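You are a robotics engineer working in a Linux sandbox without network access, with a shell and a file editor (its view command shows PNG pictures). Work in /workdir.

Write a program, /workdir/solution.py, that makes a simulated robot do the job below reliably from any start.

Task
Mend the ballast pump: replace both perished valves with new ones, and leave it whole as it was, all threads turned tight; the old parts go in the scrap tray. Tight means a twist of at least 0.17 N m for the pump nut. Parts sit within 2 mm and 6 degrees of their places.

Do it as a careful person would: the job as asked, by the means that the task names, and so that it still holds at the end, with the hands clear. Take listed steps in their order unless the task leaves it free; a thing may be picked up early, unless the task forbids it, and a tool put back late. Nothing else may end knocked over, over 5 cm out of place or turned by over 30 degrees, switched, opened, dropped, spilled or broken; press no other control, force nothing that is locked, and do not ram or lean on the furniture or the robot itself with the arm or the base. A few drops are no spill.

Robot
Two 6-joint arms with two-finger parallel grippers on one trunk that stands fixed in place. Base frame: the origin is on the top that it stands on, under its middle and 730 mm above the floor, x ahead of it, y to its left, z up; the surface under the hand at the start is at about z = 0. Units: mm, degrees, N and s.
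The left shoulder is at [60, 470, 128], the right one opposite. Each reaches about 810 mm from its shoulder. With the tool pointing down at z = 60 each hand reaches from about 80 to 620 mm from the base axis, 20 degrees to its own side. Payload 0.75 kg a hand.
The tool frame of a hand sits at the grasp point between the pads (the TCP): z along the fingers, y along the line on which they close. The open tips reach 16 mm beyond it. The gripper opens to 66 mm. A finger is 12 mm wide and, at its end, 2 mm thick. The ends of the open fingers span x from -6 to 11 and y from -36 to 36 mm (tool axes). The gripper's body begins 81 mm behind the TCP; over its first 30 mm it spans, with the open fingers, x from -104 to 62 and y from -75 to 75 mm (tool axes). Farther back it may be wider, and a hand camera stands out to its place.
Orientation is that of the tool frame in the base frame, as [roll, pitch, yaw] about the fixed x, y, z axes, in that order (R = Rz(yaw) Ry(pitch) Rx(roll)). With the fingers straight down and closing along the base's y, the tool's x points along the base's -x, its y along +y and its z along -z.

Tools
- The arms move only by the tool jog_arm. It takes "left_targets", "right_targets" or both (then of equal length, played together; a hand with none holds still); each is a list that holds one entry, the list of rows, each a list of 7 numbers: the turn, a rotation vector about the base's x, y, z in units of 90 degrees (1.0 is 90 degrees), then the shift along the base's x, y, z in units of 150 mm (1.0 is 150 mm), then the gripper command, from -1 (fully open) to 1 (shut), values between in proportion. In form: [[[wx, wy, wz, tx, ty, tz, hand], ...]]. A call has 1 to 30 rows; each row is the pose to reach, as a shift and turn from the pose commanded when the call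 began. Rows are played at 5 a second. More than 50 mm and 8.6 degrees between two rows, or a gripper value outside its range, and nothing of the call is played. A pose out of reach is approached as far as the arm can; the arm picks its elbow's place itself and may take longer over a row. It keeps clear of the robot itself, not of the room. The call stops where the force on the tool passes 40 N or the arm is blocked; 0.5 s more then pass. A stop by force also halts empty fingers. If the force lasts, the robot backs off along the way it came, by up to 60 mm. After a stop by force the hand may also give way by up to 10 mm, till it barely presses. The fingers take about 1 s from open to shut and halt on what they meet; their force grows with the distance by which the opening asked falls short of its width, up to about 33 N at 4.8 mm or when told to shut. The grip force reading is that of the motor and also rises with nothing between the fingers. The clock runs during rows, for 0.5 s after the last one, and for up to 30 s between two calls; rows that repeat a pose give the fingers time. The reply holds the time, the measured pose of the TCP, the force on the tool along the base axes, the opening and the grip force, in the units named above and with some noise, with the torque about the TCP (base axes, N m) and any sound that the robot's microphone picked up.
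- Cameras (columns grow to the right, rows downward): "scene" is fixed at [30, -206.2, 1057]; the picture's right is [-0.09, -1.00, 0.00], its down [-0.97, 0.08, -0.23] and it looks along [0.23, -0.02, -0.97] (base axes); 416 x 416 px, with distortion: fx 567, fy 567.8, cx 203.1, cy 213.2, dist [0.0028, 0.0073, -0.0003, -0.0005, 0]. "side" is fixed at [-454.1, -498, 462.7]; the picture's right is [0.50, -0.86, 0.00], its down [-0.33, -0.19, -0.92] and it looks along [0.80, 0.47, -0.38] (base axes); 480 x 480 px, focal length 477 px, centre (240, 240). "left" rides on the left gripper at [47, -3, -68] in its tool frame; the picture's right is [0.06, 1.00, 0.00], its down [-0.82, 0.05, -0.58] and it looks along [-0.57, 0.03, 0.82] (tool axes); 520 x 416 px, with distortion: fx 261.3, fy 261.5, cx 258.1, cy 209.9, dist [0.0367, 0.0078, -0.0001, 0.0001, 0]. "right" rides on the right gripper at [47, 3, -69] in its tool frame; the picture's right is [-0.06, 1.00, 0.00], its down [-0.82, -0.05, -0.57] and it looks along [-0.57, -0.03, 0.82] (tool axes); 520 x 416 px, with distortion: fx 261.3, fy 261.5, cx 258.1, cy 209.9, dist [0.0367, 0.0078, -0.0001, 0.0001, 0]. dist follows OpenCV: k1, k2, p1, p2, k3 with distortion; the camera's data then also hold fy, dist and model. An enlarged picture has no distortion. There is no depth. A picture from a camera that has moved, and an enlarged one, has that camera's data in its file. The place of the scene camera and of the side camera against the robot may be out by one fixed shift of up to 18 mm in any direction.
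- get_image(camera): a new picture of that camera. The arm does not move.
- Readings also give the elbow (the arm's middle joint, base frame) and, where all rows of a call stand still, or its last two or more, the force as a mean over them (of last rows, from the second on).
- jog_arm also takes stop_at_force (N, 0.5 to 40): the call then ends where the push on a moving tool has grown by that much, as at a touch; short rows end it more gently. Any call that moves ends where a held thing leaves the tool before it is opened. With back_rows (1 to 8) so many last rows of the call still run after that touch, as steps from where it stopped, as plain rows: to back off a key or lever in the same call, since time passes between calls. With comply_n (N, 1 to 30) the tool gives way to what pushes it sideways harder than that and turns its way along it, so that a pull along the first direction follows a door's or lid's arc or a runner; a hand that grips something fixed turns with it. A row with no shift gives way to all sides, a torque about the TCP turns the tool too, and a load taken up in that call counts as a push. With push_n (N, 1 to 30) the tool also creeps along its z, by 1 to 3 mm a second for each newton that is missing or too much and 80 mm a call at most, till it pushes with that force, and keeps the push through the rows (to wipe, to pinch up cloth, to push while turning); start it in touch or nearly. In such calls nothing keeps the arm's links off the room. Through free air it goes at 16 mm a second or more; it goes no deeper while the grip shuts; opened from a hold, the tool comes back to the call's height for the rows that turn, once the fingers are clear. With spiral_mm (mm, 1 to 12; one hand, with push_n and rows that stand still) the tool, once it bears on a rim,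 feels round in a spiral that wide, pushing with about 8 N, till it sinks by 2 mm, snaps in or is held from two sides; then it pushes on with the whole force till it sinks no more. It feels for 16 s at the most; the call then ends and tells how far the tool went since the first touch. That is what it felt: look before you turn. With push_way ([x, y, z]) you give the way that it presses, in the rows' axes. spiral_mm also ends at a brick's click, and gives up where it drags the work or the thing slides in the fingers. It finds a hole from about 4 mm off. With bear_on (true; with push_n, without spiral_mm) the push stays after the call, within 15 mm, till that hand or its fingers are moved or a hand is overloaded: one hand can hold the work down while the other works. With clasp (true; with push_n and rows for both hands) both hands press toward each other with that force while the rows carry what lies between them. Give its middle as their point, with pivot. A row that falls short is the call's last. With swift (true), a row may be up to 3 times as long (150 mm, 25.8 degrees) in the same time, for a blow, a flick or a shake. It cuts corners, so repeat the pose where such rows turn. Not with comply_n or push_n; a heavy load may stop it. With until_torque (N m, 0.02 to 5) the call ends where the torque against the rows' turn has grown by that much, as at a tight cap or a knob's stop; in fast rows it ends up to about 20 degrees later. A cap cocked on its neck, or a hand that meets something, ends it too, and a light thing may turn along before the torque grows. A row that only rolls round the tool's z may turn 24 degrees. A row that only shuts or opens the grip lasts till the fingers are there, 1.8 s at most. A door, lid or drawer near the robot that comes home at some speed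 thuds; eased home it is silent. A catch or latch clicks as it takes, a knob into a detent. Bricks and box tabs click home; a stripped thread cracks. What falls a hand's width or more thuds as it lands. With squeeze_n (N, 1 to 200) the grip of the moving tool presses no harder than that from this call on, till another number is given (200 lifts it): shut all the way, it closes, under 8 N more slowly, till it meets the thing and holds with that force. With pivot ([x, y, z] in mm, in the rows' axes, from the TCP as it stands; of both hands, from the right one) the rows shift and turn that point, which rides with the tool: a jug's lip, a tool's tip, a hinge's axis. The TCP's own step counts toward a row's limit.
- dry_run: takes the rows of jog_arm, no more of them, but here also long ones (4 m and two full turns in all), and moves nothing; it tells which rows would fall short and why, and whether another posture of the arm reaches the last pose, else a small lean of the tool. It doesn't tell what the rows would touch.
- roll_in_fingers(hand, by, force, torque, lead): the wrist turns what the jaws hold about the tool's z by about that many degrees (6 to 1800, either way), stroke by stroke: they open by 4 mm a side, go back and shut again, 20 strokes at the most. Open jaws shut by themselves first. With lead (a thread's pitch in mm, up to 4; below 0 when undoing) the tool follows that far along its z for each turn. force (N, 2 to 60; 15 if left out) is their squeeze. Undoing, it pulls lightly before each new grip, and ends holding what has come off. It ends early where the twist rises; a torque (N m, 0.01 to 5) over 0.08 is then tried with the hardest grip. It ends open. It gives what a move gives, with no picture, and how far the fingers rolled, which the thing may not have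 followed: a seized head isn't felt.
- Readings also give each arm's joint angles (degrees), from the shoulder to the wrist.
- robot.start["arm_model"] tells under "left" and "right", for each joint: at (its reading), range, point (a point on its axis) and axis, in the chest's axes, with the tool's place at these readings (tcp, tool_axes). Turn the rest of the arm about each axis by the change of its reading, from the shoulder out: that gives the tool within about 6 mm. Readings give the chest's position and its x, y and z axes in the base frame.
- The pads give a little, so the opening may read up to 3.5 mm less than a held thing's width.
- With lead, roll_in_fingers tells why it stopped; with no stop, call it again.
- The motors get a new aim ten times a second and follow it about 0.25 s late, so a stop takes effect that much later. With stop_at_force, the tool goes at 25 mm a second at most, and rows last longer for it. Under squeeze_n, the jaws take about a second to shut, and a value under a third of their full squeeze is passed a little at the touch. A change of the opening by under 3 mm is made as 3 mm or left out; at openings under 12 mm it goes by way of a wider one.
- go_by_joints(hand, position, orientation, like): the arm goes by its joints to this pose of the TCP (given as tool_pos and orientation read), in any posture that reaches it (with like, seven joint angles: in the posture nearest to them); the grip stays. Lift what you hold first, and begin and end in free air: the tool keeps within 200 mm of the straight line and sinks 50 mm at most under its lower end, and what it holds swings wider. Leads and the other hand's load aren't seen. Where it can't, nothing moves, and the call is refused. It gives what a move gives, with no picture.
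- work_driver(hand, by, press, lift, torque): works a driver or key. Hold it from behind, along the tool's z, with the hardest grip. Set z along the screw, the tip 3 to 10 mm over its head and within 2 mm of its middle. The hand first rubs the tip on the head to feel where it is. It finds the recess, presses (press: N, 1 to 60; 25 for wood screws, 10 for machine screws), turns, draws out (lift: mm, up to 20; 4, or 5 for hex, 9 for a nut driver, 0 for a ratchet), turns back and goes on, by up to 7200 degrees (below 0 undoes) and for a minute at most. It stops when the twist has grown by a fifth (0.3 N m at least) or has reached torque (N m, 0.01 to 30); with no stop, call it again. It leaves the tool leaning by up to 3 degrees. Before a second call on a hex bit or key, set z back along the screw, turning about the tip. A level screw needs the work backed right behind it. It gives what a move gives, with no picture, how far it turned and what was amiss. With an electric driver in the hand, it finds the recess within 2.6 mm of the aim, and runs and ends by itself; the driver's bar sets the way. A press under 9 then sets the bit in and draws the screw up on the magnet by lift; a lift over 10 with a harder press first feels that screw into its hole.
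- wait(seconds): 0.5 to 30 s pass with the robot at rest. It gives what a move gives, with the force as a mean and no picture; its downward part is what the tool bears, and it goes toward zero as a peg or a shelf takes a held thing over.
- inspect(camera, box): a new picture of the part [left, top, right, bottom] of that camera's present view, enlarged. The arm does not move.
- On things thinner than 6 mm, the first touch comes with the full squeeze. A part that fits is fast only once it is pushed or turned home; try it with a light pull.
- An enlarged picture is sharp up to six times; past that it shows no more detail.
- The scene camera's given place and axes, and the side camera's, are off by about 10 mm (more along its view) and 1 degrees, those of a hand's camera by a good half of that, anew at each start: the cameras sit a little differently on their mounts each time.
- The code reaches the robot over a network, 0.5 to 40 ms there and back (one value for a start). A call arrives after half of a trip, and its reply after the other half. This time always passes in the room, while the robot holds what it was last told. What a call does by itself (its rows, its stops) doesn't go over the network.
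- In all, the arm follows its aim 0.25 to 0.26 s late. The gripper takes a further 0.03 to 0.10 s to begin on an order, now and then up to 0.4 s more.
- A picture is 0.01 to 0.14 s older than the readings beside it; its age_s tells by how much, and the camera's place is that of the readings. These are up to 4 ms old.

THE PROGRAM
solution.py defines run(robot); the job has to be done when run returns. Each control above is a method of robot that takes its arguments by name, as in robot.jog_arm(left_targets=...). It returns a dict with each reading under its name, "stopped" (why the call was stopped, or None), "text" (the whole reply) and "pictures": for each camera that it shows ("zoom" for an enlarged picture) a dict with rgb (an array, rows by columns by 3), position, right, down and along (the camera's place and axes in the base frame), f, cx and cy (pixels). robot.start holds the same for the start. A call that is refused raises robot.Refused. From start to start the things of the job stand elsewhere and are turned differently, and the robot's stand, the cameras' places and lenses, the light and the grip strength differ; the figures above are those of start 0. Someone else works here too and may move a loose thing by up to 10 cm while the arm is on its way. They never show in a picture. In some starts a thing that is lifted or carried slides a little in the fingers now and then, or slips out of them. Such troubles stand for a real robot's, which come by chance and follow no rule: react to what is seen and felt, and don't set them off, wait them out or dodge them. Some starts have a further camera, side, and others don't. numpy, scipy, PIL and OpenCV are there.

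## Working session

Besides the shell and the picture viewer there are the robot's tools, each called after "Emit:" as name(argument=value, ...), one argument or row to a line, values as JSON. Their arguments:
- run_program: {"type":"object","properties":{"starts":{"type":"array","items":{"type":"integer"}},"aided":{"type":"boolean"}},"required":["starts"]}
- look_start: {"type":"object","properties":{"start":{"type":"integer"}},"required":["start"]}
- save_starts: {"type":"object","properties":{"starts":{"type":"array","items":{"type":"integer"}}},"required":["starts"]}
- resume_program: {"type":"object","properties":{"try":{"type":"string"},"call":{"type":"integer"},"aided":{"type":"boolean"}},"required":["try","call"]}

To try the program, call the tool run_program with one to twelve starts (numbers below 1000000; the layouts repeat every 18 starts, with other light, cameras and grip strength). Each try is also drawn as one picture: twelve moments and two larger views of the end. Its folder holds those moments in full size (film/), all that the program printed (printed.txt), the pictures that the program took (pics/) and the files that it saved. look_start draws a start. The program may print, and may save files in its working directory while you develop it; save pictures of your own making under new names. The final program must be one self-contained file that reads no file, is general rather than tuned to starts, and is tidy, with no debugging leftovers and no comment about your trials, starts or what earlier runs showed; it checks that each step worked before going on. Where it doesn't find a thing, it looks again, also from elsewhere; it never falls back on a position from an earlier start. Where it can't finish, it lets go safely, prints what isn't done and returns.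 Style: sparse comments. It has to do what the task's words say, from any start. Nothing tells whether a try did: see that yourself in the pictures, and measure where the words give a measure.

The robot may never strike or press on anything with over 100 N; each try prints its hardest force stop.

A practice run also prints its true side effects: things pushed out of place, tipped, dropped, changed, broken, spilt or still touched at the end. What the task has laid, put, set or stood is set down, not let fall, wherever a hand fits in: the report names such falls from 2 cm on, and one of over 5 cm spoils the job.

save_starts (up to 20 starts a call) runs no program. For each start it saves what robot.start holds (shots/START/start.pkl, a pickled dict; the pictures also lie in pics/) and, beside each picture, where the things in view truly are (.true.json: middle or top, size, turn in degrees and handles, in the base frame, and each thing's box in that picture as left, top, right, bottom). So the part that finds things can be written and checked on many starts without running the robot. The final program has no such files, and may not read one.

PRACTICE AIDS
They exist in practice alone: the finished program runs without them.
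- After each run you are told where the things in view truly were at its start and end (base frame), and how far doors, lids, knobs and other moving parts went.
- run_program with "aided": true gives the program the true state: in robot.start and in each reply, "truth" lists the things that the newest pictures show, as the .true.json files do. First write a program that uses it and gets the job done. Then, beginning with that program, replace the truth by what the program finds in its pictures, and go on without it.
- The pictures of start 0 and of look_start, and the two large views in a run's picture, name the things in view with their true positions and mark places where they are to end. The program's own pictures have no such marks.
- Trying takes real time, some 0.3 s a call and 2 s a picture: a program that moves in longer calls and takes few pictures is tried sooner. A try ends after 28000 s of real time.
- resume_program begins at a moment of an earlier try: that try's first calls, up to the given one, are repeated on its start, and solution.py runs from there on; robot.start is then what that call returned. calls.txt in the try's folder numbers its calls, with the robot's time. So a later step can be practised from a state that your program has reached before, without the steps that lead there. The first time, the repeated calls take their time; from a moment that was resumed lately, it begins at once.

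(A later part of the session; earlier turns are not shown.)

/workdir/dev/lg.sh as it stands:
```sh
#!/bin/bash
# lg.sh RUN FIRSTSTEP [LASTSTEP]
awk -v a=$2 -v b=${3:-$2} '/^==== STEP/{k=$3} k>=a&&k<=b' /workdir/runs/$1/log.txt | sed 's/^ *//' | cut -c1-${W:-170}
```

```bash
cd /workdir && python3 dev/stats.py 032 | cut -c1-230
```

```text
032_start108 END step 9 Trouble: the hand finds no room at the new valve | tries 8:0 8:1 9:0 9:0 9:0 9:0 9:0 9:0 9:0 9:0 | bills 3 Fz 16.7
      [4] SLID DROPPED pump head #267 at [210 -141 68] [([185.0, -137.0, 14.0], -118.0, 13)]
      [4] the arm was stopped: injected: the thing left
      [4] EXAM #277 pump head near [210 -141 0] -> ('upright', 'bench', '[196.1 -136.7 15.2] t[-12.1 6.2] y-27.5') [([185.0, -137.0, 14.0], -118.0, 13)] cpu 23
      [4] SLID DROPPED pump head #300 at [169 -146 42] [([152.0, -142.0, 11.0], -113.0, 0)]
      [4] the arm was stopped: injected: the thing left
      [4] EXAM #310 pump head near [169 -146 0] -> ('upright', 'bench', '[162.6 -142.1 11.0] t[0.0 0.0] y-22.3') [([152.0, -142.0, 11.0], -113.0, 0)] cpu 14
      [8] moved new valve upright bench [446.9 -55.0 0.0] t[0.0 0.0] y-1.2 Fa
      [8] SLID DROPPED new valve #478 at [313 -99 60] [([302.0, -48.0, 17.0], -27.0, 90), ([139.0, -50.0, 12.0], 115.0, 0)]
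      [8] the arm was stopped: injected: the thing left
      [8] EXAM #492 new valve near [313 -99 0] -> ('on its side', 'bench', '[305.7 -39.1 15.6] t[0.0 0.0] y153.2') [([302.0, -48.0, 17.0], -27.0, 90), ([139.0, -50.0, 12.0], 115.0, 0)] cpu 14
      [8] EXAM #566 new valve near [275 -317 0] -> ('upright', 'bench', '[272.9 -314.4 7.8] t[0.0 0.0] y-119.9') [([267.0, -320.0, 12.0], -4.0, 0), ([139.0, -50.0, 12.0], 115.0, 0)] cpu 6
      [9] SLID DROPPED new valve #643 at [274 -79 73] [([270.0, -117.0, 50.0], 90.0, 0), ([491.0, 103.0, 8.0], 68.0, 90)]
      [9] the arm was stopped: injected: the thing left
      [9] EXAM #657 new valve near [274 -79 0] -> None [([270.0, -117.0, 50.0], 90.0, 0), ([491.0, 103.0, 8.0], 68.0, 90)] cpu 2
      [9] EXAM #683 new valve near [495 109 -0] -> ('on its side', 'bench', '[494.3 110.8 7.9] t[0.0 0.0] y70.8') [([270.0, -117.0, 50.0], 90.0, 0), ([491.0, 103.0, 8.0], 68.0, 90)] cpu 7
      [9] the hand finds no room at the new valve
      [9] EXAM #696 new valve near [494 111 0] -> ('on its side', 'bench', '[492.8 108.5 7.9] t[0.0 0.0] y69.8') [([270.0, -117.0, 50.0], 90.0, 0), ([491.0, 103.0, 8.0], 68.0, 90)] cpu 4
      [9] the hand finds no room at the new valve
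      [9] EXAM #711 new valve near [493 109 0] -> ('on its side', 'bench', '[494.2 111.0 7.9] t[0.0 0.0] y70.3') [([270.0, -117.0, 50.0], 90.0, 0), ([491.0, 103.0, 8.0], 68.0, 90)] cpu 4
      [9] the hand finds no room at the new valve
      [9] EXAM #727 new valve near [494 111 0] -> ('on its side', 'bench', '[494.3 110.7 7.9] t[0.0 0.0] y70.4') [([270.0, -117.0, 50.0], 90.0, 0), ([491.0, 103.0, 8.0], 68.0, 90)] cpu 4
      [9] the hand finds no room at the new valve
      [9] EXAM #740 new valve near [494 111 0] -> ('on its side', 'bench', '[493.4 109.7 7.9] t[0.0 0.0] y68.9') [([270.0, -117.0, 50.0], 90.0, 0), ([491.0, 103.0, 8.0], 68.0, 90)] cpu 3
      [9] the hand finds no room at the new valve
      [9] EXAM #753 new valve near [493 110 0] -> ('on its side', 'bench', '[494.8 111.1 7.9] t[0.0 0.0] y70.6') [([270.0, -117.0, 50.0], 90.0, 0), ([491.0, 103.0, 8.0], 68.0, 90)] cpu 4
      [9] the hand finds no room at the new valve
      [9] EXAM #767 new valve near [495 111 0] -> ('on its side', 'bench', '[494.7 110.8 7.9] t[0.0 0.0] y70.5') [([270.0, -117.0, 50.0], 90.0, 0), ([491.0, 103.0, 8.0], 68.0, 90)] cpu 5
      [9] the hand finds no room at the new valve
032_start109 END step 4 Trouble: the fingers met something | tries  | bills 0 Fz 21.2
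      [1] SLID DROPPED nut #92 at [314 -137 37] [([220.0, -55.0, 96.0], -90.0, 0), ([300.0, -141.0, 16.0], 164.0, 0)]
      [1] the arm was stopped: injected: the thing left
      [1] EXAM #106 nut near [314 -137 0] -> ('upright', 'bench', '[293.3 -138.3 16.5] t[-6.8 3.1] y-115.8') [([220.0, -55.0, 96.0], -90.0, 0), ([300.0, -141.0, 16.0], 164.0, 0)] cpu 11
      [4] SLID DROPPED pump head #274 at [109 -182 42] [([137.0, -160.0, 11.0], -90.0, 0)]
      [4] the arm was stopped: injected: the thing left
      [4] EXAM #284 pump head near [109 -182 0] -> ('upright', 'bench', '[138.5 -157.4 11.0] t[0.0 0.0] y0.2') [([137.0, -160.0, 11.0], -90.0, 0)] cpu 13
      [4] the fingers met something
      [4] EXAM #308 pump head near [138 -157 -0] -> ('upright', 'bench', '[138.6 -157.7 11.0] t[0.0 0.0] y0.2') [([137.0, -160.0, 11.0], -90.0, 0)] cpu 14
      [4] the fingers met something
      [4] EXAM #329 pump head near [138 -157 -1] -> ('upright', 'bench', '[138.5 -157.7 11.0] t[0.0 0.0] y0.2') [([137.0, -160.0, 11.0], -90.0, 0)] cpu 13
      [4] the fingers met something
      [4] EXAM #351 pump head near [138 -157 -0] -> ('upright', 'bench', '[138.5 -157.6 11.0] t[0.0 0.0] y0.2') [([137.0, -160.0, 11.0], -90.0, 0)] cpu 14
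      [4] the fingers met something
      [4] EXAM #372 pump head near [138 -157 -0] -> ('upright', 'bench', '[138.6 -157.7 11.0] t[0.0 0.0] y0.2') [([137.0, -160.0, 11.0], -90.0, 0)] cpu 15
      [4] the fingers met something
      [4] EXAM #393 pump head near [138 -157 -1] -> ('upright', 'bench', '[138.6 -157.7 11.0] t[0.0 0.0] y0.2') [([137.0, -160.0, 11.0], -90.0, 0)] cpu 13
      [4] the fingers met something
      [4] EXAM #416 pump head near [139 -158 -1] -> ('upright', 'bench', '[138.6 -157.6 11.0] t[0.0 0.0] y0.2') [([137.0, -160.0, 11.0], -90.0, 0)] cpu 13
      [4] the fingers met something
032_start110 END ok | tries 8:1 8:1 9:1 10:1 | bills 0 Fz 20.8
      [3] SLID EXPERIMENT nut flip #203
      [3] moved nut upside down bench [142.8 -181.8 0.0] t[0.0 0.0] y-7.8 Fal
      [3] the nut does not stay in its place
      [3] SLID FAILED nut flip the nut does not stay in its place
      [7] SLID EXPERIMENT plate edge #352
      [7] SLID staged valve plate on end [([191.0, -312.0, 55.0], 151.0, 90)]
      [7] moved valve plate on end bench [178.7 -314.0 0.0] t[0.0 -0.0] y-116
      [7] the valve plate does not stay in its place
      [7] SLID FAILED plate edge the valve plate does not stay in its place
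      [8] moved valve plate on end bench [120.2 -255.4 0.0] t[0.0 0.0] y-89.7
      [8] the valve plate does not stay in its place
      [8] EXAM #492 valve plate near [120 -255 0] -> ('on end', 'bench', '[119.4 -254.6 55.0] t[0.0 0.0] y0.0') [([131.0, -256.0, 55.0], 90.0, 90)] cpu 28
      [8] EXAM #553 valve plate near [119 -254 0] -> ('upright', 'bench', '[116.4 -250.6 7.0] t[0.0 0.0] y-91.5') [([128.0, -253.0, 7.0], -2.0, 0)] cpu 13
032_start111 END step 8 Trouble: the fingers met something | tries 8:1 8:1 8:1 8:1 8:1 8:1 8:1 8:1 | bills 0 Fz 16.8
      [6] SLID EXPERIMENT head flip #300
      [6] there is no room for the pump head
      [6] SLID FAILED head flip there is no room for the pump head
      [7] SLID EXPERIMENT bar edge #302
      [7] !! right hand out of reach, approached as far as the arm can: row 2 (row 2: the arm would 
      [7] !! right hand out of reach, approached as far as the arm can: row 3 (row 3: the arm would 
      [7] !! right hand out of reach, approached as far as the arm can: row 5 (row 5: the arm would 
      [7] !! right hand out of reach, approached as far as the arm can: row 1 (row 1: the arm would 
      [7] !! right hand out of reach, approached as far as the arm can: row 1 (row 1: the arm would 
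      [7] the fingers met something
      [7] SLID FAILED bar edge the fingers met something
      [8] the fingers met something
      [8] EXAM #403 valve plate near [156 -279 -0] -> ('upright', 'bench', '[154.7 -277.9 7.0] t[0.0 0.0] y-29.9') [([162.0, -281.0, 7.0], -121.0, 0)] cpu 13
      [8] the fingers met something
      [8] EXAM #451 valve plate near [156 -279 -1] -> ('upright', 'bench', '[154.8 -277.7 7.0] t[0.0 0.0] y-29.9') [([162.0, -281.0, 7.0], -121.0, 0)] cpu 11
      [8] the fingers met something
      [8] EXAM #499 valve plate near [156 -279 -1] -> ('upright', 'bench', '[154.8 -277.7 7.0] t[0.0 0.0] y-29.9') [([162.0, -281.0, 7.0], -121.0, 0)] cpu 13
      [8] the fingers met something
      [8] EXAM #547 valve plate near [156 -279 -1] -> ('upright', 'bench', '[154.6 -278.0 7.0] t[0.0 0.0] y-30.0') [([162.0, -281.0, 7.0], -121.0, 0)] cpu 12
      [8] the fingers met something
      [8] EXAM #595 valve plate near [156 -279 -0] -> ('upright', 'bench', '[154.7 -277.6 7.0] t[0.0 0.0] y-29.9') [([162.0, -281.0, 7.0], -121.0, 0)] cpu 13
      [8] the fingers met something
      [8] EXAM #643 valve plate near [156 -279 -1] -> ('upright', 'bench', '[154.8 -277.7 7.0] t[0.0 0.0] y-30.0') [([162.0, -281.0, 7.0], -121.0, 0)] cpu 11
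      [8] the fingers met something
      [8] EXAM #691 valve plate near [156 -279 -0] -> ('upright', 'bench', '[154.7 -277.6 7.0] t[0.0 0.0] y-29.9') [([162.0, -281.0, 7.0], -121.0, 0)] cpu 12
      [8] the fingers met something
032_start112 END step 10 Lost: the clamp bar is not found | tries 8:0 8:1 9:1 10:1 | bills 0 Fz 16.8
      [6] SLID EXPERIMENT bar edge #288
      [6] moved clamp bar upside down bench [330.6 -375.4 0.0] t[0.0 0.0] y-0
      [6] the clamp bar does not stay in its place
      [6] SLID FAILED bar edge the clamp bar does not stay in its place
      [7] SLID EXPERIMENT plate flip #323
      [7] there is no room for the valve plate
      [7] SLID FAILED plate flip there is no room for the valve plate
      [8] there is no room for the valve plate
      [8] EXAM #335 valve plate near [337 9 -2] -> ('upright', 'bench', '[336.5 9.0 7.0] t[0.0 0.0] y-0.1') [([349.0, -4.0, 7.0], -92.0, 0)] cpu 13
      [10] SLID clamp bar #436 [-0.4 -0.0 2.5 -0.0 -0.4 0.1] [-0.5 -0.0 2.5]
      [10] EXAM #481 clamp bar near [108 -209 0] -> None [([114.0, -213.0, 55.0], -31.0, 90)] cpu 14
      [10] the clamp bar does not stand up
      [10] EXAM #492 clamp bar near [108 -209 0] -> None [([114.0, -213.0, 55.0], -31.0, 90)] cpu 12
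      [10] EXAM #516 clamp bar near [433 21 0] -> None [([114.0, -213.0, 55.0], -31.0, 90)] cpu 13
      [10] EXAM #529 clamp bar near [388 -310 0] -> None [([114.0, -213.0, 55.0], -31.0, 90)] cpu 11
      [10] EXAM #541 clamp bar near [408 -365 0] -> None [([114.0, -213.0, 55.0], -31.0, 90)] cpu 9
      [10] EXAM #550 clamp bar near [156 103 0] -> None [([114.0, -213.0, 55.0], -31.0, 90)] cpu 30
      [10] !! right hand out of reach, approached as far as the arm can: row 18 (row 18: the arm woul
      [10] !! right hand out of reach, approached as far as the arm can: row 6 (row 6: the arm would 
      [10] !! REFUSED jog_arm row 2 steps farther than a row can; nothing moved
      [10] EXAM #577 clamp bar near [108 -209 0] -> None [([114.0, -213.0, 55.0], -31.0, 90)] cpu 9
      [10] !! right hand out of reach, approached as far as the arm can: row 1 (row 1: joint 6 at its
      [10] !! right hand out of reach, approached as far as the arm can: row 7 (row 7: the arm is str
      [10] !! REFUSED jog_arm row 11 steps farther than a row can; nothing moved
      [10] !! right hand out of reach, approached as far as the arm can: row 2 (row 2: the arm is str
      [10] EXAM #615 clamp bar near [108 -209 0] -> None [([114.0, -213.0, 55.0], -31.0, 90)] cpu 13
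      [10] EXAM #643 clamp bar near [108 96 0] -> None [([114.0, -213.0, 55.0], -31.0, 90)] cpu 24
      [10] EXAM #657 clamp bar near [164 100 0] -> None [([114.0, -213.0, 55.0], -31.0, 90)] cpu 22
      [10] EXAM #669 clamp bar near [109 -286 0] -> None [([114.0, -213.0, 55.0], -31.0, 90)] cpu 6
      [10] EXAM #681 clamp bar near [209 -91 80] -> None [([114.0, -213.0, 55.0], -31.0, 90)] cpu 11
      [10] EXAM #707 clamp bar near [310 -89 12] -> None [([114.0, -213.0, 55.0], -31.0, 90)] cpu 8
      [10] EXAM #720 clamp bar near [65 -160 0] -> None [([114.0, -213.0, 55.0], -31.0, 90)] cpu 13
      [10] EXAM #733 clamp bar near [189 83 0] -> None [([114.0, -213.0, 55.0], -31.0, 90)] cpu 25
      [10] EXAM #746 clamp bar near [167 -153 0] -> None [([114.0, -213.0, 55.0], -31.0, 90)] cpu 10
      [10] the clamp bar is not found
      [10] EXAM #760 clamp bar near [108 -209 0] -> None [([114.0, -213.0, 55.0], -31.0, 90)] cpu 13
      [10] EXAM #788 clamp bar near [109 99 0] -> None [([114.0, -213.0, 55.0], -31.0, 90)] cpu 19
      [10] EXAM #802 clamp bar near [164 100 0] -> None [([114.0, -213.0, 55.0], -31.0, 90)] cpu 24
      [10] EXAM #816 clamp bar near [104 -304 0] -> None [([114.0, -213.0, 55.0], -31.0, 90)] cpu 7
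      [10] EXAM #829 clamp bar near [209 -91 80] -> None [([114.0, -213.0, 55.0], -31.0, 90)] cpu 11
      [10] EXAM #855 clamp bar near [60 -148 0] -> None [([114.0, -213.0, 55.0], -31.0, 90)] cpu 20
      [10] EXAM #868 clamp bar near [310 -89 12] -> None [([114.0, -213.0, 55.0], -31.0, 90)] cpu 9
      [10] EXAM #881 clamp bar near [190 83 0] -> None [([114.0, -213.0, 55.0], -31.0, 90)] cpu 24
      [10] EXAM #894 clamp bar near [20 -151 0] -> None [([114.0, -213.0, 55.0], -31.0, 90)] cpu 7
      [10] the clamp bar is not found
032_start115 END ok | tries 8:1 9:1 10:1 11:1 12:1 13:1 14:1 0.34/15 0.33/11 | bills 6 Fz 19.1
      [1] SLID DROPPED nut #107 at [301 -256 41] [([320.0, -55.0, 96.0], -90.0, 0), ([302.0, -247.0, 7.0], 65.0, 0)]
      [1] the arm was stopped: injected: the thing left
      [1] EXAM #121 nut near [301 -256 0] -> ('upright', 'bench', '[298.9 -243.7 6.7] t[0.0 0.0] y143.0') [([320.0, -55.0, 96.0], -90.0, 0), ([302.0, -247.0, 7.0], 65.0, 0)] cpu 6
      [4] SLID DROPPED pump head #306 at [317 -98 109] [([312.0, -100.0, 70.0], -90.0, 0)]
      [4] the arm was stopped: injected: the thing left
      [4] EXAM #317 pump head near [317 -98 0] -> ('upright', 'pump', '[316.8 -97.8 69.1] t[-0.1 -0.1] y0.2') [([312.0, -100.0, 70.0], -90.0, 0)] cpu 35
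      [5] SLID DROPPED valve plate #386 at [232 -179 62] [([229.0, -147.0, 7.0], -113.0, 180)]
      [5] the arm was stopped: injected: the thing left
      [5] EXAM #396 valve plate near [232 -179 0] -> ('upside down', 'bench', '[225.0 -144.8 7.0] t[0.0 0.0] y-22.9') [([229.0, -147.0, 7.0], -113.0, 180)] cpu 29
      [5] EXAM #467 valve plate near [204 -195 0] -> ('on end', 'bench', '[203.4 -194.3 55.0] t[0.0 0.0] y59.7') [([207.0, -196.0, 55.0], 150.0, 90)] cpu 30
      [5] EXAM #504 valve plate near [204 -196 0] -> ('upright', 'bench', '[200.3 -196.2 7.0] t[0.0 0.0] y57.0') [([204.0, -198.0, 7.0], 147.0, 0)] cpu 13
      [6] SLID DROPPED perished valve #525 at [318 -115 112] [([320.0, -83.0, 50.0], -90.0, 0), ([324.0, -114.0, 51.0], -97.0, 46)]
      [6] the arm was stopped: injected: the thing left
      [6] EXAM #540 perished valve near [318 -115 0] -> ('upright', 'pump', '[317.0 -114.7 54.3] t[-0.1 -0.0] y0.2') [([320.0, -83.0, 50.0], -90.0, 0), ([324.0, -114.0, 51.0], -97.0, 46)] cpu 16
      [6] #558 l; the commanded pose is now the measured one
      [6] the fingers missed the perished valve
      [6] EXAM #572 perished valve near [317 -115 46] -> ('on its side', 'bench', '[317.6 -113.1 49.3] t[-23.7 -29.1] y-39.2') [([320.0, -83.0, 50.0], -90.0, 0), ([323.0, -114.0, 51.0], -112.0, 51)] cpu 15
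      [6] the fingers missed the perished valve
      [6] EXAM #612 perished valve near [323 -110 43] -> ('on its side', 'bench', '[317.7 -113.0 48.2] t[-10.6 -39.1] y-30.2') [([320.0, -83.0, 50.0], -90.0, 0), ([323.0, -114.0, 51.0], -117.0, 49)] cpu 14
< truncated lines 158-191 >
... head near [140 -135 0] -> ('upright', 'bench', '[138.1 -131.6 11.0] t[0.0 0.0] y44.1') [([138.0, -139.0, 11.0], -46.0, 0)] cpu 31
      [4] SLID DROPPED pump head #344 at [241 -219 -2] [([238.0, -227.0, 11.0], -60.0, 0)]
      [5] SLID DROPPED valve plate #373 at [316 -98 112] [([320.0, -100.0, 52.0], -90.0, 0)]
      [5] the arm was stopped: injected: the thing left
      [5] EXAM #384 valve plate near [316 -98 0] -> ('upright', 'pump', '[315.1 -97.4 50.4] t[-0.2 -0.2] y0.2') [([320.0, -100.0, 52.0], -90.0, 0)] cpu 37
      [8] EXAM #519 new valve near [315 -115 37] -> None [([-1871.0, 562.0, -722.0], -121.0, 90), ([216.0, -46.0, 12.0], -177.0, 0)] cpu 2
      [8] the new valve is not found
      [8] EXAM #547 new valve near [183 -137 0] -> None [([-1871.0, 562.0, -722.0], -121.0, 90), ([216.0, -46.0, 12.0], -177.0, 0)] cpu 2
      [8] EXAM #575 new valve near [315 -115 37] -> None [([-1871.0, 562.0, -722.0], -121.0, 90), ([216.0, -46.0, 12.0], -177.0, 0)] cpu 2
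      [8] the new valve is not found
032_start123 END ok | tries 3:1 3:1 8:1 9:1 10:1 | bills 0 Fz 18.5
      [3] SLID EXPERIMENT nut flip #213
      [3] SLID staged nut on its side [([111.0, -202.0, 12.0], 152.0, 90), ([335.0, 1.0, 7.0], 142.0, 0)]
      [3] SLID staged nut upright [([110.0, -198.0, 10.0], 164.0, 169), ([335.0, 1.0, 7.0], 142.0, 0)]
      [3] SLID nut #324 [-1.9 -0.2 4.2 0.0 0.0 -0.0] [-1.9 -0.2 4.2]
      [3] the nut slides over the thread: it is upside down
      [3] EXAM #397 nut near [93 -100 0] -> ('on its side', 'bench', '[89.8 -96.0 12.0] t[0.0 0.0] y-27.9') [([89.0, -95.0, 12.0], 151.0, 90), ([335.0, 1.0, 7.0], 142.0, 0)] cpu 9
      [3] EXAM #442 nut near [91 -98 0] -> ('upright', 'bench', '[87.1 -95.6 6.7] t[0.0 0.0] y-28.5') [([87.0, -94.0, 7.0], 142.0, 0), ([335.0, 1.0, 7.0], 142.0, 0)] cpu 8
      [3] SLID nut on [([320.0, -105.0, 96.0], 137.0, 0), ([335.0, 1.0, 7.0], 142.0, 0)]
      [3] SLID DONE nut flip #654 upright [([132.0, -230.0, 7.0], -26.0, 0), ([335.0, 1.0, 7.0], 142.0, 0)]
      [7] SLID EXPERIMENT head edge #772
      [7] SLID staged pump head on end [([235.0, -403.0, 55.0], 121.0, 90)]
      [7] SLID staged pump head upright [([226.0, -406.0, 11.0], 158.0, 0)]
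      [7] EXAM #905 pump head near [240 -401 0] -> ('upright', 'bench', '[220.3 -415.2 11.0] t[0.0 0.0] y-112.1') [([226.0, -406.0, 11.0], 158.0, 0)] cpu 23
      [7] SLID DONE head edge #906 upright [([226.0, -406.0, 11.0], 158.0, 0)]
032_start125 END ok | tries 8:1 9:1 10:1 11:0 11:1 12:1 13:1 14:1 0.35/20 0.34/12 | bills 5 Fz 17.3
      [3] SLID DROPPED clamp bar #224 at [268 -179 100] [([217.0, -79.0, 5.0], -101.0, 0)]
      [3] the arm was stopped: injected: the thing left
      [3] EXAM #234 clamp bar near [268 -179 0] -> None [([217.0, -79.0, 5.0], -101.0, 0)] cpu 8
      [3] EXAM #258 clamp bar near [224 -60 0] -> ('upright', 'bench', '[216.0 -80.5 4.5] t[0.0 0.0] y-11.5') [([217.0, -79.0, 5.0], -101.0, 0)] cpu 12
      [4] SLID DROPPED pump head #308 at [320 -103 83] [([312.0, -100.0, 70.0], -90.0, 0)]
      [4] the arm was stopped: injected: the thing left
      [4] EXAM #319 pump head near [320 -103 0] -> ('upright', 'pump', '[319.9 -101.4 69.0] t[-0.2 -0.0] y-0.1') [([312.0, -100.0, 70.0], -90.0, 0)] cpu 38
      [4] moved pump head upright bench [195.8 -105.1 0.0] t[0.0 0.0] y119.8 
      [5] SLID DROPPED valve plate #379 at [320 -102 103] [([320.0, -100.0, 52.0], -90.0, 0)]
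      [5] the arm was stopped: injected: the thing left
      [5] EXAM #391 valve plate near [320 -102 0] -> ('upright', 'pump', '[319.9 -101.8 51.5] t[-0.2 -0.2] y-0.2') [([320.0, -100.0, 52.0], -90.0, 0)] cpu 37
      [11] SLID DROPPED pump head #679 at [309 -102 115] [([191.0, -80.0, 11.0], 88.0, 0)]
      [11] the arm was stopped: injected: the thing left
      [11] EXAM #690 pump head near [309 -102 0] -> None [([191.0, -80.0, 11.0], 88.0, 0)] cpu 11
      [11] EXAM #714 pump head near [185 -81 0] -> ('upright', 'bench', '[182.1 -80.5 11.0] t[0.0 0.0] y177.4') [([191.0, -80.0, 11.0], 88.0, 0)] cpu 11
      [13] moved nut upright bench [199.6 -245.9 0.0] t[0.0 0.0] y-152.2 False
032_start13 END step 9 RuntimeError: call cap | tries 8:1 9:0 9:0 9:0 9:0 | bills 0 Fz 16.3
      [6] SLID EXPERIMENT plate flip #321
      [6] SLID staged valve plate on end [([350.0, -405.0, 55.0], 61.0, 90)]
      [6] SLID staged valve plate upright [([351.0, -404.0, 7.0], -120.0, 180)]
      [6] EXAM #418 valve plate near [350 -401 0] -> ('upside down', 'bench', '[352.2 -397.6 7.0] t[0.0 0.0] y150.8') [([351.0, -404.0, 7.0], -120.0, 180)] cpu 14
      [6] EXAM #478 valve plate near [348 -400 0] -> ('on end', 'bench', '[351.8 -398.5 55.0] t[0.0 0.0] y150.0') [([351.0, -405.0, 55.0], 60.0, 90)] cpu 24
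      [6] EXAM #510 valve plate near [352 -401 0] -> ('upright', 'bench', '[355.1 -398.9 7.0] t[0.0 0.0] y150.5') [([354.0, -406.0, 7.0], 60.0, 0)] cpu 12
      [6] SLID DONE plate flip #511 upright [([354.0, -406.0, 7.0], 60.0, 0)]
      [7] SLID EXPERIMENT head edge #511
      [7] SLID staged pump head on end [([108.0, -175.0, 55.0], -2.0, 90)]
      [7] SLID staged pump head upright [([106.0, -183.0, 30.0], -1.0, 90)]
      [7] EXAM #620 pump head near [106 -183 0] -> ('on edge', 'bench', '[103.7 -182.3 21.0] t[0.0 0.0] y-89.7') [([106.0, -183.0, 30.0], -1.0, 90)] cpu 13
      [7] moved pump head on edge bench [104.0 -180.7 0.0] t[0.0 0.0] y-89.9 
      [7] moved pump head on edge bench [104.1 -180.8 0.0] t[0.0 -0.0] y-90.0
      [7] moved pump head on edge bench [104.2 -180.7 0.0] t[0.0 0.0] y-89.9 
      [7] moved pump head on edge bench [104.2 -180.7 0.0] t[0.0 0.0] y-89.9 
      [7] moved pump head on edge bench [104.3 -180.8 0.0] t[0.0 0.0] y-89.9 
      [7] the pump head does not stay in its place
      [7] EXAM #661 pump head near [104 -181 0] -> None [([106.0, -183.0, 30.0], -1.0, 90)] cpu 13
      [7] EXAM #686 pump head near [111 -177 0] -> None [([106.0, -183.0, 30.0], -1.0, 90)] cpu 11
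      [7] EXAM #696 pump head near [485 20 0] -> None [([106.0, -183.0, 30.0], -1.0, 90)] cpu 8
      [7] EXAM #705 pump head near [318 -95 58] -> None [([106.0, -183.0, 30.0], -1.0, 90)] cpu 10
      [7] EXAM #714 pump head near [156 -222 0] -> None [([106.0, -183.0, 30.0], -1.0, 90)] cpu 10
      [7] EXAM #737 pump head near [64 -173 0] -> ('on edge', 'bench', '[107.5 -179.7 21.0] t[0.0 0.0] y-89.8') [([106.0, -183.0, 30.0], -1.0, 90)] cpu 9
      [7] moved pump head on edge bench [104.0 -181.0 0.0] t[0.0 0.0] y-90.0 
      [7] moved pump head on edge bench [104.3 -180.9 0.0] t[0.0 0.0] y-89.9 
      [7] moved pump head on edge bench [103.8 -180.7 0.0] t[0.0 0.0] y-90.0 
      [7] moved pump head on edge bench [104.2 -180.9 0.0] t[0.0 0.0] y-90.0 
      [7] moved pump head on edge bench [104.1 -180.5 0.0] t[0.0 0.0] y-89.9 
      [7] the pump head does not stay in its place
      [7] EXAM #778 pump head near [104 -181 0] -> None [([106.0, -183.0, 30.0], -1.0, 90)] cpu 11
      [7] EXAM #802 pump head near [111 -171 0] -> None [([106.0, -183.0, 30.0], -1.0, 90)] cpu 13
      [7] EXAM #812 pump head near [486 9 0] -> ('on edge', 'bench', '[481.0 -35.8 37.8] t[-12.9 6.9] y3.5') [([106.0, -183.0, 30.0], -1.0, 90)] cpu 14
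      [7] a pose is out of reach
      [7] EXAM #830 pump head near [487 -39 20] -> None [([106.0, -183.0, 30.0], -1.0, 90)] cpu 8
      [7] EXAM #855 pump head near [488 10 0] -> ('on edge', 'bench', '[484.8 -55.1 46.2] t[-4.6 26.8] y0.9') [([106.0, -183.0, 30.0], -1.0, 90)] cpu 15
      [7] a pose is out of reach
      [7] EXAM #877 pump head near [489 -57 30] -> None [([106.0, -183.0, 30.0], -1.0, 90)] cpu 9
      [7] EXAM #901 pump head near [487 12 0] -> ('on edge', 'bench', '[482.7 -33.9 28.9] t[-14.0 -2.2] y4.0') [([106.0, -183.0, 30.0], -1.0, 90)] cpu 17
      [7] EXAM #936 pump head near [496 11 0] -> ('on edge', 'bench', '[484.6 -35.7 41.7] t[-1.4 -24.0] y6.3') [([106.0, -183.0, 30.0], -1.0, 90)] cpu 16
      [7] moved pump head on edge bench [485.1 -26.9 22.6] t[-1.4 -24.0] y6.3
      [7] EXAM #970 pump head near [110 -172 0] -> None [([106.0, -183.0, 30.0], -1.0, 90)] cpu 14
      [7] EXAM #980 pump head near [496 -24 -0] -> None [([106.0, -183.0, 30.0], -1.0, 90)] cpu 9
      [7] EXAM #989 pump head near [165 98 0] -> None [([106.0, -183.0, 30.0], -1.0, 90)] cpu 5
      [7] EXAM #998 pump head near [318 -95 58] -> None [([106.0, -183.0, 30.0], -1.0, 90)] cpu 10
      [7] EXAM #1021 pump head near [69 -173 0] -> ('on edge', 'bench', '[107.6 -180.3 21.0] t[0.0 0.0] y-90.1') [([106.0, -183.0, 30.0], -1.0, 90)] cpu 11
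      [7] moved pump head on edge bench [107.6 -180.3 0.0] t[0.0 -0.0] y-90.1
      [7] moved pump head on edge bench [104.0 -181.0 0.0] t[0.0 0.0] y-89.9 
      [7] moved pump head on edge bench [103.7 -180.9 0.0] t[0.0 -0.0] y-90.0
      [7] moved pump head on edge bench [104.0 -181.0 0.0] t[0.0 0.0] y-90.0 
      [7] the pump head does not stay in its place
      [7] EXAM #1049 pump head near [104 -181 0] -> ('on edge', 'bench', '[103.9 -183.1 21.0] t[0.0 0.0] y-89.6') [([106.0, -183.0, 30.0], -1.0, 90)] cpu 12
      [7] moved pump head on edge bench [104.3 -180.9 0.0] t[0.0 0.0] y-89.7 
      [7] moved pump head on edge bench [104.0 -180.8 0.0] t[0.0 -0.0] y-90.0
      [7] moved pump head on edge bench [104.2 -180.8 0.0] t[0.0 0.0] y-89.9 
      [7] moved pump head on edge bench [104.1 -180.7 0.0] t[0.0 0.0] y-90.0 
      [7] moved pump head on edge bench [104.0 -180.8 0.0] t[0.0 0.0] y-89.9 
      [7] the pump head does not stay in its place
      [7] EXAM #1090 pump head near [104 -181 0] -> ('on edge', 'bench', '[103.8 -184.1 21.0] t[0.0 0.0] y-89.9') [([106.0, -183.0, 30.0], -1.0, 90)] cpu 11
      [7] moved pump head on edge bench [104.7 -180.6 0.0] t[0.0 0.0] y-89.6 
      [7] moved pump head on edge bench [103.9 -181.2 0.0] t[0.0 0.0] y-89.9 
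      [7] moved pump head on edge bench [104.0 -180.8 0.0] t[0.0 -0.0] y-90.0
      [7] moved pump head on edge bench [104.0 -180.9 0.0] t[0.0 0.0] y-90.0 
      [7] moved pump head on edge bench [103.9 -180.9 0.0] t[0.0 0.0] y-89.9 
      [7] the pump head does not stay in its place
      [7] SLID FAILED head edge the pump head does not stay in its place
      [8] EXAM #1159 valve plate near [254 -421 0] -> ('upright', 'bench', '[275.6 -411.3 7.0] t[0.0 0.0] y146.5') [([275.0, -418.0, 7.0], 56.0, 0)] cpu 12
      [8] moved valve plate upright bench [275.6 -411.3 0.0] t[0.0 0.0] y146.
      [9] moved pump head on edge bench [104.2 -180.8 0.0] t[0.0 0.0] y-89.9 
      [9] moved pump head on edge bench [104.0 -180.9 0.0] t[0.0 0.0] y-89.9 
      [9] moved pump head on edge bench [104.3 -180.8 0.0] t[0.0 0.0] y-89.8 
      [9] moved pump head on edge bench [104.1 -180.9 0.0] t[0.0 0.0] y-89.9 
      [9] moved pump head on edge bench [104.1 -181.0 0.0] t[0.0 0.0] y-90.0 
      [9] the pump head does not stay in its place
      [9] EXAM #1247 pump head near [104 -181 0] -> None [([106.0, -183.0, 30.0], -1.0, 90)] cpu 12
      [9] EXAM #1271 pump head near [485 24 0] -> None [([106.0, -183.0, 30.0], -1.0, 90)] cpu 6
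      [9] EXAM #1280 pump head near [109 -171 0] -> None [([106.0, -183.0, 30.0], -1.0, 90)] cpu 12
      [9] EXAM #1290 pump head near [317 -94 58] -> None [([106.0, -183.0, 30.0], -1.0, 90)] cpu 9
      [9] EXAM #1299 pump head near [132 -222 0] -> ('on edge', 'bench', '[106.7 -175.4 21.0] t[0.0 0.0] y-90.7') [([106.0, -183.0, 30.0], -1.0, 90)] cpu 11
      [9] moved pump head on edge bench [104.1 -181.0 0.0] t[0.0 0.0] y-90.0 
      [9] moved pump head on edge bench [104.2 -180.8 0.0] t[0.0 -0.0] y-90.0
      [9] moved pump head on edge bench [104.0 -180.7 0.0] t[0.0 0.0] y-90.0 
      [9] moved pump head on edge bench [104.3 -180.8 0.0] t[0.0 0.0] y-90.0 
      [9] moved pump head on edge bench [103.9 -180.7 0.0] t[0.0 0.0] y-89.8 
      [9] the pump head does not stay in its place
      [9] EXAM #1340 pump head near [104 -181 0] -> None [([106.0, -183.0, 30.0], -1.0, 90)] cpu 12
      [9] EXAM #1365 pump head near [485 26 0] -> None [([106.0, -183.0, 30.0], -1.0, 90)] cpu 7
      [9] EXAM #1374 pump head near [111 -177 0] -> None [([106.0, -183.0, 30.0], -1.0, 90)] cpu 14
      [9] EXAM #1383 pump head near [317 -94 58] -> None [([106.0, -183.0, 30.0], -1.0, 90)] cpu 10
      [9] EXAM #1392 pump head near [132 -222 0] -> ('on edge', 'bench', '[97.4 -174.8 21.0] t[0.0 0.0] y-90.6') [([106.0, -183.0, 30.0], -1.0, 90)] cpu 12
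      [9] moved pump head on edge bench [104.2 -181.0 0.0] t[0.0 -0.0] y-90.2
      [9] moved pump head on edge bench [104.3 -180.8 0.0] t[0.0 -0.0] y-90.0
      [9] moved pump head on edge bench [104.0 -180.8 0.0] t[0.0 0.0] y-89.9 
      [9] moved pump head on edge bench [104.1 -180.9 0.0] t[0.0 -0.0] y-90.0
      [9] moved pump head on edge bench [104.2 -180.8 0.0] t[0.0 0.0] y-90.0 
      [9] the pump head does not stay in its place
      [9] EXAM #1433 pump head near [104 -181 0] -> None [([106.0, -183.0, 30.0], -1.0, 90)] cpu 14
      [9] EXAM #1457 pump head near [485 25 0] -> ('on edge', 'bench', '[481.9 -34.6 22.7] t[-22.9 10.2] y-176.3') [([106.0, -183.0, 30.0], -1.0, 90)] cpu 15
      [9] a pose is out of reach
      [9] EXAM #1476 pump head near [488 -26 0] -> None [([106.0, -183.0, 30.0], -1.0, 90)] cpu 6
      [9] EXAM #1501 pump head near [485 28 0] -> None [([106.0, -183.0, 30.0], -1.0, 90)] cpu 15
032_start96 END ok | tries 8:2 9:1 10:1 11:1 12:1 13:1 14:1 0.33/22 0.34/12 | bills 5 Fz 20.3
      [3] SLID DROPPED clamp bar #234 at [280 -104 101] [([270.0, -100.0, 86.0], -90.0, 0)]
      [3] the arm was stopped: injected: the thing left
      [3] EXAM #245 clamp bar near [280 -104 0] -> ('upright', 'pump', '[278.9 -104.0 84.7] t[-0.2 -0.0] y-0.6') [([270.0, -100.0, 86.0], -90.0, 0)] cpu 8
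      [4] SLID DROPPED pump head #306 at [281 -104 112] [([262.0, -100.0, 70.0], -90.0, 0)]
      [4] the arm was stopped: injected: the thing left
      [4] EXAM #318 pump head near [281 -104 0] -> ('upright', 'pump', '[279.1 -104.0 69.1] t[-0.2 -0.1] y-0.6') [([262.0, -100.0, 70.0], -90.0, 0)] cpu 34
      [5] SLID DROPPED valve plate #380 at [393 -102 57] [([407.0, -93.0, 7.0], -91.0, 180)]
      [5] the arm was stopped: injected: the thing left
      [5] EXAM #390 valve plate near [393 -102 0] -> ('upside down', 'bench', '[415.6 -97.6 7.0] t[0.0 0.0] y-1.0') [([407.0, -93.0, 7.0], -91.0, 180)] cpu 13
      [5] SLID DROPPED valve plate #414 at [363 -362 44] [([365.0, -322.0, 7.0], -95.0, 180)]
      [5] the arm was stopped: injected: the thing left
      [5] EXAM #425 valve plate near [363 -362 0] -> ('upside down', 'bench', '[370.7 -326.1 7.0] t[0.0 0.0] y-5.2') [([365.0, -322.0, 7.0], -95.0, 180)] cpu 22
      [5] EXAM #492 valve plate near [358 -364 0] -> ('on end', 'bench', '[357.3 -361.8 55.0] t[0.0 0.0] y1.2') [([351.0, -358.0, 55.0], 92.0, 90)] cpu 25
      [5] EXAM #528 valve plate near [354 -364 0] -> ('upright', 'bench', '[354.4 -361.0 7.0] t[0.0 0.0] y1.3') [([348.0, -358.0, 7.0], 92.0, 0)] cpu 13
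```

```bash
cd /workdir && python3 dev/stats.py 032_start117 032_start120 | cut -c1-200; dev/lg.sh 032_start109 4 | grep -v '^fit' | sed -n '/EXAM #284/,/EXAM #308/p' | head -60
```

```text
032_start117 END ok | tries 8:2 8:1 8:1 9:1 10:1 | bills 0 Fz 21.4
      [6] SLID EXPERIMENT plate edge #313
      [6] moved valve plate upside down bench [240.8 -417.4 0.0] t[0.0 0.0] y
      [6] the valve plate does not stay in its place
      [6] SLID FAILED plate edge the valve plate does not stay in its place
      [7] SLID EXPERIMENT head flip #357
      [7] SLID staged pump head on end [([205.0, -267.0, 55.0], 15.0, 90)]
      [7] SLID staged pump head upright [([199.0, -256.0, 11.0], 4.0, 180)]
      [7] EXAM #454 pump head near [200 -269 0] -> ('upside down', 'bench', '[193.5 -259.3 11.0] t[0.0 0.0] y-84.9') [([199.0, -256.0, 11.0], 4.0, 180)] cpu 25
      [7] EXAM #526 pump head near [203 -278 0] -> ('on end', 'bench', '[201.7 -272.9 55.0] t[0.0 0.0] y-88.8') [([207.0, -270.0, 55.0], 2.0, 90)] cpu 27
      [7] EXAM #563 pump head near [203 -272 0] -> ('upright', 'bench', '[197.5 -269.0 11.0] t[0.0 0.0] y-88.6') [([204.0, -266.0, 11.0], -180.0, 0)] cpu 15
      [7] SLID DONE head flip #564 upright [([204.0, -266.0, 11.0], -180.0, 0)]
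      [8] EXAM #630 valve plate near [261 -366 0] -> ('on end', 'bench', '[263.0 -362.7 55.0] t[0.0 0.0] y0.9') [([266.0, -370.0, 55.0], -90.0, 90)] cpu 24
      [8] the fingers met something
      [8] EXAM #655 valve plate near [261 -366 -1] -> ('on end', 'bench', '[263.0 -362.3 55.0] t[0.0 0.0] y1.2') [([266.0, -370.0, 55.0], -90.0, 90)] cpu 19
      [8] EXAM #726 valve plate near [272 -380 0] -> ('upside down', 'bench', '[270.9 -377.4 7.0] t[0.0 0.0] y3.5') [([274.0, -386.0, 7.0], 93.0, 180)] cpu 9
      [8] the valve plate does not stand up
      [8] EXAM #736 valve plate near [271 -377 0] -> ('upside down', 'bench', '[271.1 -377.5 7.0] t[0.0 0.0] y3.5') [([274.0, -386.0, 7.0], 93.0, 180)] cpu 9
      [8] EXAM #805 valve plate near [263 -366 0] -> ('on end', 'bench', '[261.0 -362.5 55.0] t[0.0 0.0] y0.4') [([265.0, -371.0, 55.0], -90.0, 90)] cpu 23
      [8] EXAM #845 valve plate near [258 -368 0] -> ('upright', 'bench', '[255.1 -367.7 7.0] t[0.0 0.0] y2.0') [([259.0, -376.0, 7.0], -89.0, 0)] cpu 12
032_start120 END step 8 Lost: the new valve is not found | tries 8:0 | bills 0 Fz 14.9
      [3] SLID DROPPED clamp bar #211 at [141 20 29] [([150.0, 19.0, 5.0], -147.0, 0)]
      [3] the clamp bar does not come down
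      [3] EXAM #226 clamp bar near [142 21 0] -> ('upright', 'bench', '[141.0 25.3 4.5] t[0.0 0.0] y-58.0') [([147.0, 24.0, 5.0], -148.0, 0)] cpu 14
      [3] SLID DROPPED clamp bar #249 at [144 20 31] [([150.0, 19.0, 5.0], -150.0, 0)]
      [4] !! heard: thud
      [4] !! heard: thud
      [4] #279 l; the commanded pose is now the measured one
      [4] the arm was stopped: stopped in row 8 (right hand): the held thing left the tool; the commanded pose is now the measured one
      [4] EXAM #289 pump head near [266 -178 0] -> None [([138.0, -139.0, 11.0], -46.0, 0)] cpu 9
      [4] EXAM #313 pump head near [140 -135 0] -> ('upright', 'bench', '[138.1 -131.6 11.0] t[0.0 0.0] y44.1') [([138.0, -139.0, 11.0], -46.0, 0)] cpu 31
      [4] SLID DROPPED pump head #344 at [241 -219 -2] [([238.0, -227.0, 11.0], -60.0, 0)]
      [5] SLID DROPPED valve plate #373 at [316 -98 112] [([320.0, -100.0, 52.0], -90.0, 0)]
      [5] the arm was stopped: injected: the thing left
      [5] EXAM #384 valve plate near [316 -98 0] -> ('upright', 'pump', '[315.1 -97.4 50.4] t[-0.2 -0.2] y0.2') [([320.0, -100.0, 52.0], -90.0, 0)] cpu 37
      [8] EXAM #519 new valve near [315 -115 37] -> None [([-1871.0, 562.0, -722.0], -121.0, 90), ([216.0, -46.0, 12.0], -177.0, 0)] cpu 2
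      [8] the new valve is not found
      [8] EXAM #547 new valve near [183 -137 0] -> None [([-1871.0, 562.0, -722.0], -121.0, 90), ([216.0, -46.0, 12.0], -177.0, 0)] cpu 2
      [8] EXAM #575 new valve near [315 -115 37] -> None [([-1871.0, 562.0, -722.0], -121.0, 90), ([216.0, -46.0, 12.0], -177.0, 0)] cpu 2
      [8] the new valve is not found
EXAM #284 pump head near [109 -182 0] -> ('upright', 'bench', '[138.5 -157.4 11.0] t[0.0 0.0] y0.2') [([137.0, -160.0, 11.0], -90.0, 0)] cpu 13
> park pump head
> choose_spot pump head
> plan_parking
> plan_spot pump head
= plan_spot pump head upright bench [138.5 -157.4 0.0] t[0.0 0.0] y0.2  cpu 1.2 
> plan_spot valve plate
= plan_spot valve plate upright pump [0.0 0.0 45.0] t[0.0 0.0] y0.0  cpu 1.4 
#285 539.3s [-116.0 -33.7 171.8] t[-0.2 -0.1] y-120.4 j6 22.2/22.2 F [-0.2 -5.4 -1.7] T 0.00 w 66.0 0.0  
= choose_spot pump head upright bench [138.5 -157.4 0.0] t[0.0 0.0] y0.2  cpu 3.4 
> take pump head
> reach_for pump head
> best_grasp pump head
= best_grasp pump head upright bench [138.5 -157.4 0.0] t[0.0 0.0] y0.2  cpu 0.2 
#287 542.0s [-76.0 -55.6 157.1] t[0.0 -0.1] y-90.1 j6 -15.3/-15.5 F [1.3 7.4 2.0] T -0.00 w 57.0 0.1  
#288 544.0s [-74.6 -56.5 97.3] t[-0.1 -0.2] y-90.3 j6 -15.5/-15.5 F [-0.8 0.7 2.8] T -0.05 w 57.0 0.2  
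> locate pump head
> spot_in pump head
= spot_in pump head upright bench [138.6 -157.6 -0.3] t[0.0 0.0] y0.2 False cpu 0.6 [([137.0, -160.0, 11.0], -90.0, 0)]
= locate pump head upright bench [138.6 -157.6 -0.3] t[0.0 0.0] y0.2 True cpu 1.0 [([137.0, -160.0, 11.0], -90.0, 0)]
#290 546.3s [-73.5 -55.0 51.4] t[-0.3 -0.1] y-90.7 j6 -15.5/-15.3 F [-1.0 0.8 2.2] T 0.01 w 57.0 0.0  
#291 547.5s [-73.9 -55.6 50.9] t[-0.2 0.1] y-90.8 j6 -15.3/-15.1 F [2.3 6.6 -1.9] T -0.01 w 57.0 0.0  
#292 548.6s [-75.1 -55.6 53.0] t[-0.1 0.2] y-90.3 j6 -15.5/-15.4 F [1.6 3.1 -2.6] T 0.02 w 57.0 0.1  
> locate pump head
> spot_in pump head
= spot_in pump head upright bench [138.5 -157.4 -0.3] t[0.0 0.0] y0.3 False cpu 0.6 [([137.0, -160.0, 11.0], -90.0, 0)]
= locate pump head upright bench [138.5 -157.4 -0.3] t[0.0 0.0] y0.3 True cpu 1.0 [([137.0, -160.0, 11.0], -90.0, 0)]
> descend
#294 550.8s [-75.8 -56.9 39.8] t[-0.1 0.1] y-90.4 j6 -15.3/-15.2 F [0.9 0.8 1.5] T 0.00 w 57.0 0.0  
#295 551.9s [-75.4 -55.6 38.3] t[-0.2 -0.3] y-90.4 j6 -15.3/-15.4 F [-1.4 -6.2 0.1] T -0.01 w 57.0 0.1  
> lower
#296 553.2s [-75.5 -56.0 34.2] t[-0.1 0.0] y-90.4 j6 -15.4/-15.5 F [0.8 0.6 1.9] T -0.03 w 57.0 0.0  
#297 554.6s [-75.2 -55.1 28.9] t[-0.1 0.1] y-90.4 j6 -15.4/-15.5 F [-1.9 0.8 6.9] T -0.05 w 57.0 0.1  
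#298 555.9s [-74.7 -53.3 28.5] t[0.2 0.7] y-90.7 j6 -14.9/-15.5 F [-5.1 -2.9 17.1] T -0.41 w 57.0 0.1  
TROUBLE in descend the fingers met something
TROUBLE in reach_for the fingers met something
TROUBLE in take the fingers met something
TROUBLE in park the fingers met something
> recover
#299 557.1s [-74.2 -53.3 28.5] t[0.3 0.7] y-90.6 j6 -15.0/-14.9 F [0.6 0.9 0.3] T -0.09 w 57.0 0.1  
#300 560.0s [-73.7 -54.4 155.9] t[0.2 0.7] y-90.2 j6 -15.6/-15.2 F [0.0 0.2 -4.2] T -0.00 w 57.0 0.0  
> examine pump head
> look_round pump head
#301 564.6s [-118.4 -46.1 156.6] t[0.0 0.0] y164.2 j6 97.9/98.1 F [-0.9 -4.1 -1.9] T 0.03 w 66.0 0.1  
#303 568.0s [-97.4 -97.6 156.8] t[-0.1 -0.0] y-120.6 j6 17.2/17.3 F [0.9 6.6 1.0] T 0.00 w 66.0 0.0  
#305 571.5s [-44.3 -90.8 155.1] t[-0.2 -0.3] y-45.6 j6 -67.5/-67.6 F [-1.6 -4.9 -3.1] T 0.02 w 66.0 0.1  
#307 574.9s [-35.8 -38.1 155.0] t[-0.1 -0.0] y29.1 j6 -140.3/-140.6 F [-1.9 -5.8 -1.8] T -0.04 w 66.0 0.0  
= look_round pump head upright bench [138.5 -157.4 -0.3] t[0.0 0.0] y0.3  cpu 1.2 
> enter pump head
= enter pump head upright bench [138.6 -157.7 0.0] t[0.0 0.0] y0.2  cpu 0.0 
= examine pump head upright bench [138.6 -157.7 0.0] t[0.0 0.0] y0.2 True cpu 14.4 [([137.0, -160.0, 11.0], -90.0, 0)]
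EXAM #308 pump head near [138 -157 -0] -> ('upright', 'bench', '[138.6 -157.7 11.0] t[0.0 0.0] y0.2') [([137.0, -160.0, 11.0], -90.0, 0)] cpu 14
```

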